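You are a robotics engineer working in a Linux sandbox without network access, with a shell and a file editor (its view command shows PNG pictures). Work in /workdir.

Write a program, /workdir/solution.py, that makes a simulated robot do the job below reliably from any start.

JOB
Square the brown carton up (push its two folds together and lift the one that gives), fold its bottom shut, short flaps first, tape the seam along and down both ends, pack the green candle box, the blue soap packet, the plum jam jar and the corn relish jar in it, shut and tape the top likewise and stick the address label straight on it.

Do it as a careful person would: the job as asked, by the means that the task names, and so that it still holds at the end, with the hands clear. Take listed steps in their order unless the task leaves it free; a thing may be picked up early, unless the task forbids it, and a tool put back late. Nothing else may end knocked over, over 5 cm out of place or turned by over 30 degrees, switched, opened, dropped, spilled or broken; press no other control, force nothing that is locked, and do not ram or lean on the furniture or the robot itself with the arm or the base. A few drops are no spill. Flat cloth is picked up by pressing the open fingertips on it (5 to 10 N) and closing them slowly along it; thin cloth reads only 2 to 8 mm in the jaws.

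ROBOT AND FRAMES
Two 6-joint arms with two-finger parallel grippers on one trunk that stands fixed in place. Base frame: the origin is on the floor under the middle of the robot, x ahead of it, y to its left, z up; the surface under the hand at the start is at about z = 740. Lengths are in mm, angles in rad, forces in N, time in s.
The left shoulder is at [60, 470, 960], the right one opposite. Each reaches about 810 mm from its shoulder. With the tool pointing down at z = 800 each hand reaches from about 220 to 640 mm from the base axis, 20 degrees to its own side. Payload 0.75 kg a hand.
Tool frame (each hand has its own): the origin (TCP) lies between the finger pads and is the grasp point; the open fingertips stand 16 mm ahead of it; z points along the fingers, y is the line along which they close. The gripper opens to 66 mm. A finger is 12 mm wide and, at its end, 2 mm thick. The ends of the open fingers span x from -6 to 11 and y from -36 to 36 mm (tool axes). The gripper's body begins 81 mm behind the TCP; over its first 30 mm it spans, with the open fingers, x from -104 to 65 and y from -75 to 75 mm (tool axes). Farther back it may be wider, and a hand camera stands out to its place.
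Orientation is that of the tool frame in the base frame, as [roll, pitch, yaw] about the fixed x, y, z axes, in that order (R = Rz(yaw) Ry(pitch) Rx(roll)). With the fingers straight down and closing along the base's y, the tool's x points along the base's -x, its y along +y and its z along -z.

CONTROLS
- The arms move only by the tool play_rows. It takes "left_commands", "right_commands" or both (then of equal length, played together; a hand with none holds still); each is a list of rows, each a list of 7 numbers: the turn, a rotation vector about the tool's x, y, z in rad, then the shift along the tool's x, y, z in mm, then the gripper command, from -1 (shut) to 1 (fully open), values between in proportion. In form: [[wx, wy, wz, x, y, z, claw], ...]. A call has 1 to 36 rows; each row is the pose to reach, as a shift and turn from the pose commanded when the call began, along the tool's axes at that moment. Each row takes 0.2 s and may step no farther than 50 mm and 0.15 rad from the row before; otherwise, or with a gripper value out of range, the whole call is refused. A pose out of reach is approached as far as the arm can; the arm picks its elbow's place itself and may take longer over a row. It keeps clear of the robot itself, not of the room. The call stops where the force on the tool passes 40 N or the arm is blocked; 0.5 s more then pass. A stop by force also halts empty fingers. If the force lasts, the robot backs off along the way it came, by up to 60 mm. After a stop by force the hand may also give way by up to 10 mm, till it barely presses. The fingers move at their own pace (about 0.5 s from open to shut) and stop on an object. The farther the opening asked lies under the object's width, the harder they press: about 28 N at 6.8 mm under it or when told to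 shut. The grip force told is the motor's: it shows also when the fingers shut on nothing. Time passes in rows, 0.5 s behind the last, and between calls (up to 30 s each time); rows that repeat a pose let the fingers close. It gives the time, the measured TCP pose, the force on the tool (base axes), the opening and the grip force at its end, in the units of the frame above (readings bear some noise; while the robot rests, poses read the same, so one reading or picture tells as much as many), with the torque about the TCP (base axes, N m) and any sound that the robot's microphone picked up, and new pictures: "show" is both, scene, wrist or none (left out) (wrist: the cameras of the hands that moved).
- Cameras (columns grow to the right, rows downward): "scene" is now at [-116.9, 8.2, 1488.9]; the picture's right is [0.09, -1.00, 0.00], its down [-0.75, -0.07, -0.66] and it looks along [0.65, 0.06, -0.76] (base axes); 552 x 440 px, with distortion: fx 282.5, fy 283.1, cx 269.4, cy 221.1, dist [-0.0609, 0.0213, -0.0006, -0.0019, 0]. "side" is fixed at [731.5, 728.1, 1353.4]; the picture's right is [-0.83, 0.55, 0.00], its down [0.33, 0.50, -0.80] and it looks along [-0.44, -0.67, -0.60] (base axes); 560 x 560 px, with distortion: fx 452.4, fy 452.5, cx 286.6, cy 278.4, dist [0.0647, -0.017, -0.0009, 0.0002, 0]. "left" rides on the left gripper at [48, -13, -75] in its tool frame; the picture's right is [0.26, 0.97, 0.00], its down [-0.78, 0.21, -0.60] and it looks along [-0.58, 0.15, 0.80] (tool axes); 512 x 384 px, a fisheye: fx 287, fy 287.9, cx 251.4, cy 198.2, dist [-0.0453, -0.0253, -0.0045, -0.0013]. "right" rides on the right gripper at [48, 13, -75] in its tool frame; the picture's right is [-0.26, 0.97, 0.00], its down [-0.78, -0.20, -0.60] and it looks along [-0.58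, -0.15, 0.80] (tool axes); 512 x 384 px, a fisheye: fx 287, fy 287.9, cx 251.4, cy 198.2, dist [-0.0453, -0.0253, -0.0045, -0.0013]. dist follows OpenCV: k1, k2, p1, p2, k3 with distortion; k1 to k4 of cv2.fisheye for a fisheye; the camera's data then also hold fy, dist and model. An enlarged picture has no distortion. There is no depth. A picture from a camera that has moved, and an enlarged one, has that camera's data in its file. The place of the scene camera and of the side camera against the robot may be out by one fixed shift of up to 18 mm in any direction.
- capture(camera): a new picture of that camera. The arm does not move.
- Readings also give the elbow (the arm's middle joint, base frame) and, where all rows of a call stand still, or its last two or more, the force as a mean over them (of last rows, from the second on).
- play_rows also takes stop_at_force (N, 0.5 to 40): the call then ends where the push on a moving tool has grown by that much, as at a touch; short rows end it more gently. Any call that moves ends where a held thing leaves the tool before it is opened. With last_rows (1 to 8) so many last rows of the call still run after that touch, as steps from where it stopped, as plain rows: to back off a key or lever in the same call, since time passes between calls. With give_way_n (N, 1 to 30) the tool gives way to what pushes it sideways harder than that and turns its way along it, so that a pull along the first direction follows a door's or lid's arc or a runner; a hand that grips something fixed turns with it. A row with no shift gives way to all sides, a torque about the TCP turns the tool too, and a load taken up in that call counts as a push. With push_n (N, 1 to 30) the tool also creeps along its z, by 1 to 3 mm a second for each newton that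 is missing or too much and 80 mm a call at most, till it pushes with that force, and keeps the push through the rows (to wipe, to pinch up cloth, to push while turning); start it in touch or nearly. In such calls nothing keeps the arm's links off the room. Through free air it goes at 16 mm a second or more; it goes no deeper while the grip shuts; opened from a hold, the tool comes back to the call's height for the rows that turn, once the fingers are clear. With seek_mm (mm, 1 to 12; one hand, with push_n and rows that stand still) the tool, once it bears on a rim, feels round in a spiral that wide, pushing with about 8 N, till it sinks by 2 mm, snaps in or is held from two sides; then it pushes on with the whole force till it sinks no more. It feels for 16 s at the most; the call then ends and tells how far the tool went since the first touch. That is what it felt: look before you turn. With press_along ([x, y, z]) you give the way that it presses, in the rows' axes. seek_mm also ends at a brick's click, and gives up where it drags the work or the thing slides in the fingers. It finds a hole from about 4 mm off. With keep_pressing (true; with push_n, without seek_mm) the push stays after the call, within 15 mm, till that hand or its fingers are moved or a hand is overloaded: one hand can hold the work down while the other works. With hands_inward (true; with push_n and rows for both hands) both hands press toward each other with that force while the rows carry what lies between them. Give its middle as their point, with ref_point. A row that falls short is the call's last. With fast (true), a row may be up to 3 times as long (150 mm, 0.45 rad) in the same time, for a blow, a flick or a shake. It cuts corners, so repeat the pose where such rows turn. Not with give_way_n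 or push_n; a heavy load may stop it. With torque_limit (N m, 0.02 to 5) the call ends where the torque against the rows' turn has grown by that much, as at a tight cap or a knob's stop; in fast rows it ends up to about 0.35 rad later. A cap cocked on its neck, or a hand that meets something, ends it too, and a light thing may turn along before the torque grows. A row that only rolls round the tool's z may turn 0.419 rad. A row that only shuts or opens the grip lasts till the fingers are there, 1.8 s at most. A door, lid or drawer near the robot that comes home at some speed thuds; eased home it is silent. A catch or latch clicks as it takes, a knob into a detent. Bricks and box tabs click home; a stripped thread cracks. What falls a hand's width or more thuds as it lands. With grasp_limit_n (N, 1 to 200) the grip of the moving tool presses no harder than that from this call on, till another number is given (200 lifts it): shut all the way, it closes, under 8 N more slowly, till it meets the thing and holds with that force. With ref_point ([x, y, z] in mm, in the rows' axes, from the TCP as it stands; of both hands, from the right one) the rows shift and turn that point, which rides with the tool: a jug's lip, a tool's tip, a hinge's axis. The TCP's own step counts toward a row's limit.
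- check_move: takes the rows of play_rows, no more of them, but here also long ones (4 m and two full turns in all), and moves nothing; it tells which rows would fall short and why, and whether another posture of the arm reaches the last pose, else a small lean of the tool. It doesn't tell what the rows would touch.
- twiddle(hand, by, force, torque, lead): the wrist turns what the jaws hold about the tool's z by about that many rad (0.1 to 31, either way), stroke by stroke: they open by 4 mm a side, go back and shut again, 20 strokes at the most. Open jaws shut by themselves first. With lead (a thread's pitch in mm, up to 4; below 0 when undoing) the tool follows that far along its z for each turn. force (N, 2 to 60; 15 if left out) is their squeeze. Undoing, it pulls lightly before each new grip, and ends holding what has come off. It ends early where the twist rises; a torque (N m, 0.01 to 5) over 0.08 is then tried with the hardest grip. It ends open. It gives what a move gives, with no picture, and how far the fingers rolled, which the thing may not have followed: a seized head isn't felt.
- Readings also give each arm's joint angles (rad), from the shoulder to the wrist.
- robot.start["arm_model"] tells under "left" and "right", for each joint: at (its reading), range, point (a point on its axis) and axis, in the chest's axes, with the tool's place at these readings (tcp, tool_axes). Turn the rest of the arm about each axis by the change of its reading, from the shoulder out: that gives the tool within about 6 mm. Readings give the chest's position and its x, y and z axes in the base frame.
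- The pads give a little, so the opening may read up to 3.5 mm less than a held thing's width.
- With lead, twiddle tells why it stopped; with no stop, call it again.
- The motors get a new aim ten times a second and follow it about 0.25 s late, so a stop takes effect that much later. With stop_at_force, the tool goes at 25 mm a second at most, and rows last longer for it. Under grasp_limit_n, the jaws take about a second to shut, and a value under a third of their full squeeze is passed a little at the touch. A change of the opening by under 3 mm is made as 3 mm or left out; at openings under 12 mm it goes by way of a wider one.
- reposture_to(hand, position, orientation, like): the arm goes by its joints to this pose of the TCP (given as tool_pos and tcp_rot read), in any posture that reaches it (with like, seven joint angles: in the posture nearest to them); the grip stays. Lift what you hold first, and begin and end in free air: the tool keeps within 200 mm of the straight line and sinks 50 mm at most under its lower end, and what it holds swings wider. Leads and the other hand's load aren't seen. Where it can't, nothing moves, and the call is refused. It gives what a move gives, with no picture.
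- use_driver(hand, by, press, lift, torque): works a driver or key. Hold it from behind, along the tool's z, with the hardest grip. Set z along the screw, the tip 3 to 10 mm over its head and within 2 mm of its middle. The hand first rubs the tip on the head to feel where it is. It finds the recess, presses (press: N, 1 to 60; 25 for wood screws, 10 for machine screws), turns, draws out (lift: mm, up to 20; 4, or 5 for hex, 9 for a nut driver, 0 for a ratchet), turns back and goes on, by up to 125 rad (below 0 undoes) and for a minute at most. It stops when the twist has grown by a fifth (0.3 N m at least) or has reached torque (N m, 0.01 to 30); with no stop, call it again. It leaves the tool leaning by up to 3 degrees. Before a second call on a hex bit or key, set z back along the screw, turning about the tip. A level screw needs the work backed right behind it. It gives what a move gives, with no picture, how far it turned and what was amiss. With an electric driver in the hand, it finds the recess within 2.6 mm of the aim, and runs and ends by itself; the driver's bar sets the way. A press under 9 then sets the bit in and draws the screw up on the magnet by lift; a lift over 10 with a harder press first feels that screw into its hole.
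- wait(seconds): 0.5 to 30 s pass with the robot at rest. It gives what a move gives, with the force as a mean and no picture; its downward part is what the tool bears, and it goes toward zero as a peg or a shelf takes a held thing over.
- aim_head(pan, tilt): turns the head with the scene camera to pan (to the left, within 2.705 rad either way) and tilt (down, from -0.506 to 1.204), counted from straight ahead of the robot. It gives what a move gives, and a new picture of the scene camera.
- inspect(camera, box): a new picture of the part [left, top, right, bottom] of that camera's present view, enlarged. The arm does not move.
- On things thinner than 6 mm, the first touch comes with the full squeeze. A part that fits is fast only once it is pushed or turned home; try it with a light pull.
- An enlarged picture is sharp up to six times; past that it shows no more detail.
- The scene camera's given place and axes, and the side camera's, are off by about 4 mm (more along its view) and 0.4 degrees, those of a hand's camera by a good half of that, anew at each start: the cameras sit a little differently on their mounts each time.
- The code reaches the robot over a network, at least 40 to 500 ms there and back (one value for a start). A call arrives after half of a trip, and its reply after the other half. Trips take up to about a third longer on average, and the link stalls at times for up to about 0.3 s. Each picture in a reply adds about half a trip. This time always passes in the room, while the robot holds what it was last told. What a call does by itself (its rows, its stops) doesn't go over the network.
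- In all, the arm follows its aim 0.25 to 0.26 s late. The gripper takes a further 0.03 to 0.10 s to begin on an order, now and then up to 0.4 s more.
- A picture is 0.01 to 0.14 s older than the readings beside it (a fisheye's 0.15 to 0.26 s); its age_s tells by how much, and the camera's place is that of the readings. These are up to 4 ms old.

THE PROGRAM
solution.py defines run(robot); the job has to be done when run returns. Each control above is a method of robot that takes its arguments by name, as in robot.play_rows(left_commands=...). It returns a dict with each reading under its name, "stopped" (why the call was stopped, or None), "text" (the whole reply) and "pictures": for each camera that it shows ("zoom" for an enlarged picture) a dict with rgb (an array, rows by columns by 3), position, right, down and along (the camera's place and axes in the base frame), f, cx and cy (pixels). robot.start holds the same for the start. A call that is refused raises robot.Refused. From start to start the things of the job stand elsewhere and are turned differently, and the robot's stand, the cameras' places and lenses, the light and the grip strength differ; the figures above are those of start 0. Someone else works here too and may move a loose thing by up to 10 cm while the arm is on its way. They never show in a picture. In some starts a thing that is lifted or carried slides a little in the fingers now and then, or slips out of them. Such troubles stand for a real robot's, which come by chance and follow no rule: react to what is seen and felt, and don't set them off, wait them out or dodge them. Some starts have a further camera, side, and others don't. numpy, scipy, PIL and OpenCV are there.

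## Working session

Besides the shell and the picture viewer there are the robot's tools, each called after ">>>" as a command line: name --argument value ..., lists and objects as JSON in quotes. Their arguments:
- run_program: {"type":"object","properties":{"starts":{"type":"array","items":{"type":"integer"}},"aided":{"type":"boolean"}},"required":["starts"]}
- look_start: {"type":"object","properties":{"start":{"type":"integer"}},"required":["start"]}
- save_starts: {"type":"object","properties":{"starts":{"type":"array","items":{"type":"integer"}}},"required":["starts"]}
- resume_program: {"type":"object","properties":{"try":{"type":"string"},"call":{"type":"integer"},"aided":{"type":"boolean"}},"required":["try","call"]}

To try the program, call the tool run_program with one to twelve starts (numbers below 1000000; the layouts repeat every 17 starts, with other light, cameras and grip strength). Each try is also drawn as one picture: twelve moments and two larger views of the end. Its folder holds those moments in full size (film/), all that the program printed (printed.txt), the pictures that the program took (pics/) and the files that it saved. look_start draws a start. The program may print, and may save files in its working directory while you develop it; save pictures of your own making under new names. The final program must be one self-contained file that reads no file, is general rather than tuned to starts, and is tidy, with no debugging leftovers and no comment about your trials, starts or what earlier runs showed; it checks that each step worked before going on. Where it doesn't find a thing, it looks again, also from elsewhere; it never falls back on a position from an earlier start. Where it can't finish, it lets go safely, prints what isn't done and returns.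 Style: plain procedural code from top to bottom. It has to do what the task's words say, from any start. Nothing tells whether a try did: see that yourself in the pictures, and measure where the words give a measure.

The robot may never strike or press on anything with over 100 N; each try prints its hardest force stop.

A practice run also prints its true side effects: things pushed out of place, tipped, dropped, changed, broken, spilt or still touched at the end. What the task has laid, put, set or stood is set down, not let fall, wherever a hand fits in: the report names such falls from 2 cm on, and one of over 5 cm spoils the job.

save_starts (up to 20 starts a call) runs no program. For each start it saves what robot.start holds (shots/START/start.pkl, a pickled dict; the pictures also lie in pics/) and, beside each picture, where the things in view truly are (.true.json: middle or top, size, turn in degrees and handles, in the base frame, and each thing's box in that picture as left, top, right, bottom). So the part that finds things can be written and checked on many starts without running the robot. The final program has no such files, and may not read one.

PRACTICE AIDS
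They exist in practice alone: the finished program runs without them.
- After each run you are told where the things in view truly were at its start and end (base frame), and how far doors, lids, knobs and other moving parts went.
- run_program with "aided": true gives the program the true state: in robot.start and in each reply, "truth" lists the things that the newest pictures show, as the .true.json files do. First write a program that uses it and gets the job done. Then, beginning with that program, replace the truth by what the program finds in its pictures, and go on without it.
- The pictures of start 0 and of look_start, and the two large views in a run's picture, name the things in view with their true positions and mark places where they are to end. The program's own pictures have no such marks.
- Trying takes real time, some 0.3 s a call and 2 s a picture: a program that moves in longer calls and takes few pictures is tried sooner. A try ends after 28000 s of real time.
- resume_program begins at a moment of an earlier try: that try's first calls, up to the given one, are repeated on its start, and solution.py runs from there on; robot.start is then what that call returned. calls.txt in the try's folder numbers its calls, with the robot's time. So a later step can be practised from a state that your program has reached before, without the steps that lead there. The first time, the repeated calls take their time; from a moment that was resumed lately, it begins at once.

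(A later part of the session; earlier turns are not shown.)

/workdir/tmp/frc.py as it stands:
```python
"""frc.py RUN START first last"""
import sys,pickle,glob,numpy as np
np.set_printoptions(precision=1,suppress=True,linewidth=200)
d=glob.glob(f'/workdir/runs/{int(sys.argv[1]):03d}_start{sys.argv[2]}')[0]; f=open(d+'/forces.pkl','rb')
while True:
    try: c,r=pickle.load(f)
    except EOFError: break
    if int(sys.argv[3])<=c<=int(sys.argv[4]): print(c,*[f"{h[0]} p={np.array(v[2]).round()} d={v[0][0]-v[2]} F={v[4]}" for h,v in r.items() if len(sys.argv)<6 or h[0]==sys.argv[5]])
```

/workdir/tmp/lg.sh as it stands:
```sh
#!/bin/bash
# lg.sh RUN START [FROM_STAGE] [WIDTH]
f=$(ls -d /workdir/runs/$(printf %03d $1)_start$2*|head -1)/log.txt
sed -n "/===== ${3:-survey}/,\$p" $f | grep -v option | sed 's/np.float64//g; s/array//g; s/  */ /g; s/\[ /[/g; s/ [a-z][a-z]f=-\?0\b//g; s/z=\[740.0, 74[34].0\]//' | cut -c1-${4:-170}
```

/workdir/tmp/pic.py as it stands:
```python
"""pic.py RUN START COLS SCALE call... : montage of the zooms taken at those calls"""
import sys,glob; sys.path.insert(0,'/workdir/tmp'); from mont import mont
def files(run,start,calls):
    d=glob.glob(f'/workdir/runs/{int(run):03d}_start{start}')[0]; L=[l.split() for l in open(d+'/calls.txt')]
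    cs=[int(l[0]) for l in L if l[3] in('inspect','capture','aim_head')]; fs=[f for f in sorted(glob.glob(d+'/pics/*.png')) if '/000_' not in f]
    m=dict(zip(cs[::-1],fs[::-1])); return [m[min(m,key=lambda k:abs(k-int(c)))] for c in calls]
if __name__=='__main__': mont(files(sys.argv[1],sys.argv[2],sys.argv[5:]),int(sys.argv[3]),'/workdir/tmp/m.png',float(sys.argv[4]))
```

>>> run_program --starts '[0,1,2,3]' --aided true

```text
start 0: the program ran to its end; ended at 130 s after 70 calls; force stops 1, the hardest at 46 N; side effects: none; picture: runs/082_start0/film.png
truly, at the start (base frame, mm): brown carton middle [330.0, 102.0, 742.0], turned -85.0 degrees; green candle box middle [404.0, 404.0, 760.0], turned -83.0 degrees; brown carton inside top [286.0, 98.0, 828.0], turned -85.0 degrees; blue soap packet middle [418.0, 279.0, 755.0], turned 7.0 degrees; plum jam jar middle [293.0, 464.0, 773.0], turned -162.0 degrees; corn relish jar middle [319.0, 370.0, 773.0], turned -106.0 degrees; address label middle [419.0, -360.0, 815.0], turned -74.0 degrees; brown carton back bottom flap middle [252.0, -75.0, 752.0], turned to 0.0 degrees (shut 90.0, open 0.0); brown carton back wall middle [345.0, -67.0, 752.0], turned to 178.0 degrees (shut 90.0, open 0.0); brown carton front bottom flap middle [237.0, 94.0, 742.0], turned to 0.0 degrees (shut 90.0, open 0.0); brown carton left bottom flap middle [237.0, 129.0, 749.0], turned to 0.0 degrees (shut 90.0, open 0.0); brown carton left wall middle [327.0, 137.0, 749.0], turned to 2.0 degrees (shut 90.0, open 0.0); brown carton back top flap middle [439.0, -58.0, 752.0], turned to 0.0 degrees (shut 90.0, open 0.0); brown carton front top flap middle [423.0, 111.0, 742.0], turned to 0.0 degrees (shut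 90.0, open 0.0); brown carton left top flap middle [416.0, 146.0, 749.0], turned to 0.0 degrees (shut 90.0, open 0.0); red tape gun middle [596.0, 426.0, 769.0], turned -77.0 degrees
truly, at the end (base frame, mm): brown carton middle [330.0, 102.0, 742.0], turned -85.0 degrees; green candle box middle [404.0, 404.0, 760.0], turned -83.0 degrees; brown carton inside top [286.0, 98.0, 828.0], turned -85.0 degrees; blue soap packet middle [418.0, 279.0, 755.0], turned 7.0 degrees; plum jam jar middle [293.0, 464.0, 773.0], turned -162.0 degrees; corn relish jar middle [319.0, 370.0, 773.0], turned -106.0 degrees; address label middle [419.0, -360.0, 815.0], turned -74.0 degrees; brown carton back wall middle [345.0, -67.0, 752.0], turned to 178.0 degrees (shut 90.0, open 0.0); brown carton right top flap middle [438.0, -94.0, 745.0], turned to -0.0 degrees (shut 90.0, open 0.0); brown carton left wall middle [327.0, 137.0, 749.0], turned to 2.0 degrees (shut 90.0, open 0.0); brown carton back top flap middle [439.0, -58.0, 752.0], turned to 0.0 degrees (shut 90.0, open 0.0); brown carton left bottom flap middle [237.0, 129.0, 749.0], turned to 0.0 degrees (shut 90.0, open 0.0); brown carton back bottom flap middle [252.0, -75.0, 752.0], turned to 0.0 degrees (shut 90.0, open 0.0); brown carton left top flap middle [416.0, 146.0, 749.0], turned to 0.0 degrees (shut 90.0, open 0.0); brown carton front bottom flap middle [237.0, 94.0, 742.0], turned to 0.0 degrees (shut 90.0, open 0.0); brown carton front top flap middle [423.0, 111.0, 742.0], turned to 0.0 degrees (shut 90.0, open 0.0)
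truly, parts that move: brown carton back bottom flap turns from 90 (shut) to 0 (open) degrees: 0 at the start, 0 to 0 on the way, 0 at the end; brown carton back wall turns from 90 (shut) to 0 (open) degrees: 178 at the start, 178 to 178 on the way, 178 at the end; brown carton front bottom flap turns from 90 (shut) to 0 (open) degrees: 0 at the start, 0 to 0 on the way, 0 at the end; brown carton left bottom flap turns from 90 (shut) to 0 (open) degrees: 0 at the start, 0 to 0 on the way, 0 at the end; brown carton left wall turns from 90 (shut) to 0 (open) degrees: 2 at the start, 2 to 2 on the way, 2 at the end; brown carton back top flap turns from 90 (shut) to 0 (open) degrees: 0 at the start, 0 to 0 on the way, 0 at the end; brown carton front top flap turns from 90 (shut) to 0 (open) degrees: 0 at the start, 0 to 0 on the way, 0 at the end; brown carton left top flap turns from 90 (shut) to 0 (open) degrees: 0 at the start, 0 to 0 on the way, 0 at the end
TROUBLE in free_carton stopped in row 2 (left hand): the force on the tool passed its limit at 46 N (the readings are from after the stop); the commanded pose is now the measured one ['free_carton:1186', 'catch_folds:1163', 'play:279']

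start 1: the program ran to its end; ended at 168 s after 87 calls; force stops 1, the hardest at 40 N; side effects: none; picture: runs/082_start1/film.png
truly, at the start (base frame, mm): brown carton middle [415.0, 105.0, 742.0], turned -90.0 degrees; green candle box middle [333.0, 484.0, 760.0], turned -99.0 degrees; brown carton inside top [370.0, 105.0, 828.0], turned -90.0 degrees; blue soap packet middle [410.0, 298.0, 755.0], turned -4.0 degrees; plum jam jar middle [335.0, 375.0, 773.0], turned 77.0 degrees; corn relish jar middle [324.0, 295.0, 773.0], turned -175.0 degrees; address label middle [495.0, -300.0, 815.0], turned -90.0 degrees; brown carton back bottom flap middle [321.0, -65.0, 752.0], turned to 0.0 degrees (shut 90.0, open 0.0); brown carton back wall middle [415.0, -65.0, 752.0], turned to 178.0 degrees (shut 90.0, open 0.0); brown carton front bottom flap middle [321.0, 105.0, 742.0], turned to 0.0 degrees (shut 90.0, open 0.0); brown carton left bottom flap middle [325.0, 140.0, 749.0], turned to 0.0 degrees (shut 90.0, open 0.0); brown carton back top flap middle [509.0, -65.0, 752.0], turned to 0.0 degrees (shut 90.0, open 0.0); brown carton left wall middle [415.0, 140.0, 749.0], turned to 2.0 degrees (shut 90.0, open 0.0); brown carton front top flap middle [509.0, 105.0, 742.0], turned to 0.0 degrees (shut 90.0, open 0.0); brown carton left top flap middle [505.0, 140.0, 749.0], turned to 0.0 degrees (shut 90.0, open 0.0); red tape gun middle [550.0, 406.0, 769.0], turned -82.0 degrees
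truly, at the end (base frame, mm): brown carton middle [439.0, 85.0, 742.0], turned -91.0 degrees; green candle box middle [333.0, 484.0, 760.0], turned -99.0 degrees; brown carton inside top [395.0, 86.0, 829.0], turned -91.0 degrees; blue soap packet middle [406.0, 447.0, 755.0], turned -4.0 degrees; plum jam jar middle [335.0, 375.0, 773.0], turned 77.0 degrees; corn relish jar middle [324.0, 295.0, 773.0], turned -175.0 degrees; address label middle [495.0, -300.0, 815.0], turned -90.0 degrees; brown carton left wall middle [440.0, 120.0, 749.0], turned to 2.0 degrees (shut 90.0, open 0.0); brown carton left bottom flap middle [350.0, 122.0, 748.0], turned to 0.3 degrees (shut 90.0, open 0.0); brown carton left top flap middle [530.0, 118.0, 748.0], turned to 0.3 degrees (shut 90.0, open 0.0); brown carton front bottom flap middle [346.0, 87.0, 742.0], turned to 0.0 degrees (shut 90.0, open 0.0); brown carton front top flap middle [533.0, 83.0, 742.0], turned to -0.0 degrees (shut 90.0, open 0.0); brown carton back wall middle [436.0, -85.0, 752.0], turned to 178.0 degrees (shut 90.0, open 0.0); brown carton back bottom flap middle [342.0, -83.0, 751.0], turned to 0.2 degrees (shut 90.0, open 0.0); brown carton back top flap middle [529.0, -87.0, 751.0], turned to 0.4 degrees (shut 90.0, open 0.0); red tape gun middle [550.0, 406.0, 769.0], turned -82.0 degrees
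truly, parts that move: brown carton back bottom flap turns from 90 (shut) to 0 (open) degrees: 0 at the start, 0 to 0.5 on the way, 0.2 at the end; brown carton back wall turns from 90 (shut) to 0 (open) degrees: 178 at the start, 178 to 178 on the way, 178 at the end; brown carton front bottom flap turns from 90 (shut) to 0 (open) degrees: 0 at the start, -0.1 to 0 on the way, 0 at the end; brown carton left bottom flap turns from 90 (shut) to 0 (open) degrees: 0 at the start, 0 to 0.3 on the way, 0.3 at the end; brown carton back top flap turns from 90 (shut) to 0 (open) degrees: 0 at the start, 0 to 0.5 on the way, 0.4 at the end; brown carton left wall turns from 90 (shut) to 0 (open) degrees: 2 at the start, 2 to 2.1 on the way, 2 at the end; brown carton front top flap turns from 90 (shut) to 0 (open) degrees: 0 at the start, -0.1 to 0 on the way, -0 at the end; brown carton left top flap turns from 90 (shut) to 0 (open) degrees: 0 at the start, 0 to 0.3 on the way, 0.3 at the end
TROUBLE in square_up stopped in row 5 (left hand): the force on the tool passed its limit at 40 N (the readings are from after the stop); the commanded pose is now the measured one ['square_up:1215', 'play:279']

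start 2: the program ran to its end; ended at 460 s after 236 calls; force stops 0; side effects: farm carton back bottom is still touched; farm carton front bottom is still touched; farm tape gun is still touched; picture: runs/082_start2/film.png
truly, at the start (base frame, mm): brown carton middle [426.0, 11.0, 742.0], turned -86.0 degrees; green candle box middle [463.0, 357.0, 760.0], turned -48.0 degrees; brown carton inside top [382.0, 7.0, 828.0], turned -86.0 degrees; blue soap packet middle [468.0, 209.0, 755.0], turned 14.0 degrees; plum jam jar middle [332.0, 316.0, 773.0], turned -75.0 degrees; corn relish jar middle [377.0, 233.0, 773.0], turned -95.0 degrees; address label middle [472.0, -403.0, 815.0], turned -129.0 degrees; brown carton front bottom flap middle [332.0, 4.0, 742.0], turned to 0.0 degrees (shut 90.0, open 0.0); brown carton left bottom flap middle [334.0, 39.0, 749.0], turned to 0.0 degrees (shut 90.0, open 0.0); brown carton back bottom flap middle [345.0, -166.0, 752.0], turned to 0.0 degrees (shut 90.0, open 0.0); red tape gun middle [609.0, 350.0, 769.0], turned -82.0 degrees; brown carton left wall middle [423.0, 46.0, 749.0], turned to 2.0 degrees (shut 90.0, open 0.0); brown carton back wall middle [439.0, -159.0, 752.0], turned to 178.0 degrees (shut 90.0, open 0.0); brown carton left top flap middle [513.0, 52.0, 749.0], turned to 0.0 degrees (shut 90.0, open 0.0); brown carton front top flap middle [520.0, 17.0, 742.0], turned to 0.0 degrees (shut 90.0, open 0.0); brown carton back top flap middle [532.0, -152.0, 752.0], turned to 0.0 degrees (shut 90.0, open 0.0)
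truly, at the end (base frame, mm): brown carton middle [365.0, 86.0, 876.0], turned -146.0 degrees; green candle box middle [463.0, 357.0, 760.0], turned -48.0 degrees; brown carton inside top [413.0, 14.0, 921.0], turned -146.0 degrees; blue soap packet middle [432.0, 492.0, 755.0], turned 14.0 degrees; plum jam jar middle [332.0, 316.0, 773.0], turned -75.0 degrees; corn relish jar middle [343.0, 414.0, 773.0], turned -94.0 degrees; address label middle [472.0, -403.0, 815.0], turned -129.0 degrees; brown carton front bottom flap middle [389.0, 50.0, 927.0], turned to 89.6 degrees (shut 90.0, open 0.0); brown carton back bottom flap middle [432.0, -26.0, 928.0], turned to 88.6 degrees (shut 90.0, open 0.0); brown carton left bottom flap middle [475.0, 57.0, 923.0], turned to 89.7 degrees (shut 90.0, open 0.0); red tape gun middle [253.0, -84.0, 1015.0], turned 176.0 degrees; brown carton right bottom flap middle [346.0, -33.0, 920.0], turned to 93.7 degrees (shut 90.0, open 0.0); brown carton back wall middle [456.0, -62.0, 876.0], turned to 92.3 degrees (shut 90.0, open 0.0); brown carton left wall middle [512.0, 80.0, 876.0], turned to 87.7 degrees (shut 90.0, open 0.0); brown carton right wall middle [309.0, -56.0, 876.0], turned to 87.7 degrees (shut 90.0, open 0.0); brown carton back top flap middle [456.0, -62.0, 783.0], turned to -0.2 degrees (shut 90.0, open 0.0)
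truly, parts that move: brown carton front bottom flap turns from 90 (shut) to 0 (open) degrees: 0 at the start, -0.4 to 90.3 on the way, 89.6 at the end; brown carton left bottom flap turns from 90 (shut) to 0 (open) degrees: 0 at the start, 0 to 169.8 on the way, 89.7 at the end; brown carton back bottom flap turns from 90 (shut) to 0 (open) degrees: 0 at the start, -10.8 to 90.1 on the way, 88.6 at the end; brown carton left wall turns from 90 (shut) to 0 (open) degrees: 2 at the start, 2 to 135 on the way, 87.7 at the end; brown carton back wall turns from 90 (shut) to 0 (open) degrees: 178 at the start, 45 to 178 on the way, 92.3 at the end; brown carton left top flap turns from 90 (shut) to 0 (open) degrees: 0 at the start, 0 to 0.2 on the way, 0.2 at the end; brown carton front top flap turns from 90 (shut) to 0 (open) degrees: 0 at the start, 0 to 2.4 on the way, 1.6 at the end; brown carton back top flap turns from 90 (shut) to 0 (open) degrees: 0 at the start, -0.7 to 1.1 on the way, -0.2 at the end
TROUBLE in tape_seam the roller felt nothing ['tape_seam:1580', 'press_roller:1573']

start 3: the program ran to its end; ended at 418 s after 235 calls; force stops 0; side effects: farm carton back bottom is still touched; farm carton front bottom is still touched; farm tape gun is still touched; picture: runs/082_start3/film.png
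truly, at the start (base frame, mm): brown carton middle [415.0, 5.0, 742.0], turned -90.0 degrees; green candle box middle [415.0, 325.0, 760.0], turned 98.0 degrees; brown carton inside top [370.0, 5.0, 828.0], turned -90.0 degrees; blue soap packet middle [410.0, 198.0, 755.0], turned -4.0 degrees; plum jam jar middle [311.0, 368.0, 773.0], turned 159.0 degrees; corn relish jar middle [305.0, 205.0, 773.0], turned -90.0 degrees; address label middle [495.0, -400.0, 815.0], turned -90.0 degrees; red tape gun middle [550.0, 306.0, 769.0], turned -82.0 degrees; brown carton front bottom flap middle [321.0, 5.0, 742.0], turned to 0.0 degrees (shut 90.0, open 0.0); brown carton left bottom flap middle [325.0, 40.0, 749.0], turned to 0.0 degrees (shut 90.0, open 0.0); brown carton back bottom flap middle [321.0, -165.0, 752.0], turned to 0.0 degrees (shut 90.0, open 0.0); brown carton left wall middle [415.0, 40.0, 749.0], turned to 2.0 degrees (shut 90.0, open 0.0); brown carton back wall middle [415.0, -165.0, 752.0], turned to 178.0 degrees (shut 90.0, open 0.0); brown carton left top flap middle [505.0, 40.0, 749.0], turned to 0.0 degrees (shut 90.0, open 0.0); brown carton front top flap middle [509.0, 5.0, 742.0], turned to 0.0 degrees (shut 90.0, open 0.0); brown carton back top flap middle [509.0, -165.0, 752.0], turned to 0.0 degrees (shut 90.0, open 0.0)
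truly, at the end (base frame, mm): brown carton middle [324.0, 84.0, 876.0], turned -144.0 degrees; green candle box middle [415.0, 325.0, 760.0], turned 98.0 degrees; brown carton inside top [375.0, 13.0, 921.0], turned -144.0 degrees; blue soap packet middle [308.0, 260.0, 755.0], turned -3.0 degrees; plum jam jar middle [311.0, 368.0, 773.0], turned 159.0 degrees; corn relish jar middle [381.0, 442.0, 773.0], turned -90.0 degrees; address label middle [495.0, -400.0, 815.0], turned -90.0 degrees; brown carton left bottom flap middle [437.0, 58.0, 923.0], turned to 89.8 degrees (shut 90.0, open 0.0); brown carton back bottom flap middle [397.0, -25.0, 927.0], turned to 89.6 degrees (shut 90.0, open 0.0); brown carton front bottom flap middle [350.0, 49.0, 927.0], turned to 90.1 degrees (shut 90.0, open 0.0); red tape gun middle [231.0, -86.0, 1020.0], turned -139.0 degrees; brown carton back wall middle [422.0, -60.0, 876.0], turned to 91.5 degrees (shut 90.0, open 0.0); brown carton left wall middle [472.0, 83.0, 876.0], turned to 88.5 degrees (shut 90.0, open 0.0); brown carton right bottom flap middle [310.0, -35.0, 922.0], turned to 91.5 degrees (shut 90.0, open 0.0); brown carton right wall middle [274.0, -59.0, 876.0], turned to 88.5 degrees (shut 90.0, open 0.0); brown carton left top flap middle [472.0, 83.0, 787.0], turned to 0.0 degrees (shut 90.0, open 0.0)
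truly, parts that move: brown carton front bottom flap turns from 90 (shut) to 0 (open) degrees: 0 at the start, -1 to 90.3 on the way, 90.1 at the end; brown carton left bottom flap turns from 90 (shut) to 0 (open) degrees: 0 at the start, 0 to 164.5 on the way, 89.8 at the end; brown carton back bottom flap turns from 90 (shut) to 0 (open) degrees: 0 at the start, -10.5 to 90 on the way, 89.6 at the end; brown carton left wall turns from 90 (shut) to 0 (open) degrees: 2 at the start, 2 to 134.6 on the way, 88.5 at the end; brown carton back wall turns from 90 (shut) to 0 (open) degrees: 178 at the start, 45.4 to 178 on the way, 91.5 at the end; brown carton left top flap turns from 90 (shut) to 0 (open) degrees: 0 at the start, 0 to 0 on the way, 0 at the end; brown carton front top flap turns from 90 (shut) to 0 (open) degrees: 0 at the start, 0 to 3.3 on the way, 1.5 at the end; brown carton back top flap turns from 90 (shut) to 0 (open) degrees: 0 at the start, -0.1 to 1.9 on the way, -0.1 at the end
TROUBLE in tape_seam the roller felt nothing ['tape_seam:1580', 'press_roller:1573']
```

```bash
cd /workdir; tmp/lg.sh 82 0 free_carton; python3 tmp/frc.py 82 0 56 70 l;  tmp/lg.sh 82 1 square_up; python3 tmp/frc.py 82 1 78 87 l
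```

```text
[48 99.6] ===== free_carton
[51 113.4] look [338. 18.] yaw 96 wall 2 m 0.92 err [1. 0. 1. 0.] 
[68 128.7] !! ['stopped in row 2 (left hand): the force on the tool passed its limit at 46 N (the readings are from after the stop); the commanded pose is now the measure
[68 129.8] TROUBLE stopped in row 2 (left hand): the force on the tool passed its limit at 46 N (the readings are from after the stop); the commanded pose is now the meas
[68 129.8] END
[69 129.8] true [337. 17.] yaw 95 wall 2 
[70 129.8] true [337. 17.] yaw 95 wall 2 
56 l p=[302. 246. 760.] d=[-0.8 -2.1 -3.1] F=[-1.7, 1.3, 2.5]
57 l p=[302. 246. 757.] d=[-0.9 -1.9 -2.5] F=[-1.3, 1.4, 3.1]
58 l p=[302. 246. 754.] d=[-1.2 -2.2 -3.3] F=[-1.2, 1.1, 2.5]
59 l p=[303. 245. 753.] d=[-1.9 -1.8 -4.6] F=[-7.0, 6.3, 14.5]
60 l p=[303. 245. 753.] d=[-0.9 -2.3  4.5] F=[0.8, -1.2, -2.3]
61 l p=[303. 245. 753.] d=[-0.9 -2.4  4.5] F=[0.1, -1.4, -3.3]
62 l p=[303. 245. 753.] d=[-0.9 -2.4  4.5] F=[1.1, -1.3, -2.5]
63 l p=[303. 246. 753.] d=[-0.9 -2.5  4.5] F=[0.7, -1.2, -3.3]
64 l p=[303. 246. 753.] d=[-0.8 -2.5  4.5] F=[-0.6, 0.7, -2.2]
65 l p=[303. 246. 753.] d=[-0.8 -2.5  4.5] F=[1.2, -0.6, -2.9]
66 l p=[303. 246. 753.] d=[-0.8 -2.5  4.5] F=[-0.7, -1.3, -2.7]
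67 l p=[304. 245. 753.] d=[-2.5 -7.2 -3.5] F=[-11.8, 15.9, 25.4]
68 l p=[306. 242. 754.] d=[ -4.1 -12.6  -4.4] F=[0.2, -1.4, -0.5]
[57 128.5] ===== square_up
[60 137.7] look [419. 20.] yaw 90 wall 2 m 0.98 err [4. 0. 0. 0.] 
[80 159.3] touch -0.0 0.9 10.5
[80 159.3] squeezed l: e=[2.1 -2.9 1.6] F=[-2. 14. 4.] gap=0 r: e=[-0.6 3.2 -0.7] F=[-5. -14. -0.] gap=56
[82 162.8] lifted -25.9 7.7 l: e=[7.8 -5. 11.2] F=[-3. 14. 14.] gap=0 r: e=[0.5 8. 3.9] F=[-2. -10. -2.] gap=56
[83 162.8] true [418. 25.] yaw 90 wall 2 tilt=13 z=740 
[85 164.8] !! ['stopped in row 5 (left hand): the force on the tool passed its limit at 40 N (the readings are from after the stop); the commanded pose is now the measure
[85 166.8] TROUBLE stopped in row 5 (left hand): the force on the tool passed its limit at 40 N (the readings are from after the stop); the commanded pose is now the meas
[85 166.8] END
[86 166.8] true [438. 0.] yaw 89 wall 2 
[87 166.8] true [438. 0.] yaw 89 wall 2 
78 l p=[414. 242. 756.] d=[ 0.9 -2.2 -3. ] F=[-3.6, 1.9, 1.6]
79 l p=[414. 239. 757.] d=[-1.1 -5.6 -1.7] F=[-2.8, 6.1, 2.3]
80 l p=[415. 239. 757.] d=[ -3.9 -13.6   0.6] F=[-2.5, 14.2, 3.7]
81 l p=[416. 238. 758.] d=[ -5.  -16.1   0.1] F=[-6.3, 18.1, 8.2]
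82 l p=[420. 213. 767.] d=[ -9.8 -12.   -8.2] F=[-2.6, 13.5, 13.7]
84 l p=[425. 198. 769.] d=[-16.3 -19.  -10.6] F=[-4.8, 25.1, 18.8]
85 l p=[439. 181. 771.] d=[-29.3 -37.1 -12. ] F=[2.4, -1.4, -0.7]
```

```bash
cd /workdir && tmp/lg.sh 82 2 square_up 140 | grep -v '^.[0-9 .]*. look' ; tmp/lg.sh 82 3 tape_seam | head -8; cat tmp/frc.py
```

```text
[67 156.6] ===== square_up
[89 187.1] touch -1.6 -0.3 11.5
[89 187.1] squeezed l: e=[0.4 -0.6 0.9] F=[-5. 16. 4.] gap=0 r: e=[0.9 3. 1.3] F=[-4. -15. 4.] gap=56
[90 189.5] lifted -14.5 10.0 l: e=[1.4 -1.4 1. ] F=[-5. 15. 1.] gap=0 r: e=[1.1 6.3 10.6] F=[-0. -12. 2.] gap=55
[91 189.5] true [436. -78.] yaw 93 wall 36 
[97 200.7] caged l: e=[1.8 -0.7 1.4] F=[1. 3. 2.] gap=0 r: e=[2.5 -2.3 8.5] F=[-6. -6. 13.] gap=66
[98 200.7] true [439. -114.] yaw 93 wall 95 tilt=1 z=740 
[102 211.1] bent l: e=[-0.5 1.2 -0.2] F=[4. 0. 2.] gap=0 r: e=[2.1 2.5 7.1] F=[-1. 1. 10.] gap=66
[103 211.1] true [437. -90.] yaw 93 wall 112 
[110 219.1] bent l: e=[-0.5 1.2 -0.3] F=[5. 1. 2.] gap=0 r: e=[-1.5 -0.8 -6.5] F=[-0. -1. 4.] gap=66
[111 219.1] true [434. -76.] yaw 93 wall 135 
[113 221.7] ===== stand_up
[129 252.5] pinched l: e=[0.3 0.6 -1.2] F=[0. -2. 5.] gap=0 r: e=[-0.5 -0.2 0.7] F=[4. 4. -6.] gap=3
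[132 264.5] hanging l: e=[-0.2 2. 0.7] F=[5. 1. 2.] gap=0 r: e=[-3.1 -0.5 2.4] F=[1. 1. 1.] gap=2
[136 269.6] ===== fold_bottom_short_flaps
[163 325.1] creased l: e=[5.1 4.5 7.1] F=[9. -3. 0.] gap=9 r: e=[-2. -2.6 -10.4] F=[-3. -5. 0.] gap=56
[173 347.9] creased l: e=[-0.1 1.2 4.9] F=[-0. 0. -4.] gap=66 r: e=[-2.7 -1. -1.4] F=[1. -1. 0.] gap=8
[175 352.6] ===== turn_for_taping
[186 368.7] ===== fold_long_flaps
[195 393.6] folded l: e=[1.7 0.7 8.6] F=[2. -0. 7.] gap=0 r: e=[3.3 1.5 10.5] F=[1. 1. 6.] gap=0
[196 393.6] true [391. 1.] yaw 33 wall 88 bbf=90 fbf=90 ftf=2 lbf=90 rbf=94
[198 398.1] holding l: e=[1.8 0.9 7.8] F=[2. 0. 6.] gap=0 r: e=[2.4 1. 15.5] F=[4. 3. 7.] gap=66
[200 400.1] ===== take_gun
[204 413.9] saw tape [609. 352. -82.] m 0.76 err [-0. 2. 0.]
[210 429.5] gun up l: e=[0.7 -0.9 -14.2] F=[-0. -1. -8.] gap=22 r: e=[2.2 0.9 15.8] F=[2. 3. 6.] gap=66
[210 429.5] ===== tape_seam
[211 435.6] roller [-165.2 24.1 15.5] lag [5, -1, 11] 21.7 
[216 440.1] held [3. -5. 7. -0. 2. 0.] m 0.52 roller [-170. -1. -22.] err c [1. 5. -6.] h [0. 4. -6.]
[221 444.5] held [3. -5. 7. -0. 1. 0.] m 0.53 roller [-164. 1. -25.] err c [1. 5. -6.] h [1. 4. -6.]
[222 447.3] roller [-145.6 2.7 -57.8] lag [0, 0, 2] 21.7 
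[223 448.3] roller [-142. 3. -56.4] lag [0, -1, 1] 21.7 
[224 449.3] roller [-137.3 2.8 -56.9] lag [0, -1, 2] 21.7 
[225 450.2] roller [-135.5 2.8 -58.1] lag [1, 0, 3] 21.7 
[226 451.3] roller [-135.4 2.4 -59.1] lag [4, 0, 4] 21.7 
[227 452.2] roller [-135.3 3.2 -58.9] lag [6, -2, 3] 21.7 
[228 453.2] roller [-133.8 4. -58.5] lag [7, -3, 3] 21.7 
[229 454.2] roller [-130. 2.7 -58. ] lag [7, -2, 2] 21.7 
[230 455.1] roller [-127. 2.6 -57.8] lag [7, -2, 2] 21.7 
[231 456.1] roller [-120.8 3.6 -58. ] lag [6, -2, 2] 21.7 
[232 457.0] roller [-120.3 3.4 -58.4] lag [8, -2, 2] 21.7 
[233 458.0] roller [-114.8 3. -58.5] lag [8, -2, 3] 21.7 
[234 459.0] roller [-110.1 2.9 -59. ] lag [7, -1, 3] 21.7 
[234 459.0] TROUBLE the roller felt nothing
[234 459.0] END
[235 459.0] true [411. 12.] yaw 34 wall 88 bbf=89 fbf=90 lbf=90 rbf=94
[236 459.0] true [411. 12.] yaw 34 wall 88 bbf=89 fbf=90 lbf=90 rbf=94
[210 392.5] ===== tape_seam
[211 398.0] roller [-163.6 23.7 13.3] lag [3, -1, 13] 21.8 
[216 402.0] held [3. -3. 3. -0. -2. 0.] m 0.52 roller [-168. -8. -21.] err c [-1. 2. -5.] h [-1. 2. -5.]
[220 404.8] held [5. -4. 2. 0. -2. 0.] m 0.56 roller [-165. -0. -20.] err c [-1. 2. -6.] h [-2. 3. -6.]
[221 407.1] roller [-144.9 0.6 -56.2] lag [-1, 1, 0] 21.8 
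[222 408.0] roller [-141.7 0.2 -54.7] lag [0, 1, 0] 21.8 
[223 408.8] roller [-137.4 0.1 -54.4] lag [0, 1, -1] 21.8 
[224 409.7] roller [-134.1 0.5 -54.5] lag [0, 1, -1] 21.8 
"""frc.py RUN START first last"""
import sys,pickle,glob,numpy as np
np.set_printoptions(precision=1,suppress=True,linewidth=200)
d=glob.glob(f'/workdir/runs/{int(sys.argv[1]):03d}_start{sys.argv[2]}')[0]; f=open(d+'/forces.pkl','rb')
while True:
    try: c,r=pickle.load(f)
    except EOFError: break
    if int(sys.argv[3])<=c<=int(sys.argv[4]): print(c,*[f"{h[0]} p={np.array(v[2]).round()} d={v[0][0]-v[2]} F={v[4]}" for h,v in r.items() if len(sys.argv)<6 or h[0]==sys.argv[5]])
```

```bash
cd /workdir && python3 tmp/frc.py 82 2 223 234 l; python3 tmp/frc.py 82 2 234 234 r;  python3 tmp/pic.py 82 2 3 0.8 221 235 236
```

```text
223 l p=[ 270.  -70. 1062.] d=[-0.2  6.2 26.6] F=[0.7, -5.8, -7.1]
224 l p=[ 274.  -68. 1062.] d=[-0.9  6.1 26.9] F=[1.4, -7.0, -7.1]
225 l p=[ 277.  -66. 1061.] d=[-0.2  7.1 27.9] F=[1.1, -7.1, -6.5]
226 l p=[ 278.  -65. 1061.] d=[ 1.9  8.6 28.4] F=[0.7, -7.5, -7.1]
227 l p=[ 279.  -63. 1061.] d=[ 4.2  8.8 27.8] F=[-1.1, -7.2, -7.1]
228 l p=[ 281.  -61. 1062.] d=[ 5.6  8.8 27.1] F=[-0.5, -7.3, -7.0]
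229 l p=[ 284.  -59. 1063.] d=[ 4.9  9.5 26.5] F=[-1.5, -7.8, -7.5]
230 l p=[ 287.  -57. 1063.] d=[ 5.4  9.7 26.1] F=[0.0, -6.4, -6.4]
231 l p=[ 292.  -54. 1063.] d=[ 4.1  8.3 26.2] F=[-0.1, -6.7, -7.8]
232 l p=[ 293.  -53. 1063.] d=[ 6.2  9.7 26.4] F=[-1.6, -8.0, -6.1]
233 l p=[ 297.  -50. 1063.] d=[ 5.3  9.8 26.6] F=[-0.8, -7.6, -6.5]
234 l p=[ 301.  -48. 1062.] d=[ 4.5  9.4 26.9] F=[-1.6, -8.0, -6.8]
234 r p=[429.  25. 943.] d=[-3.9 -1.4 -6.9] F=[2.4, 2.5, 6.1]
```

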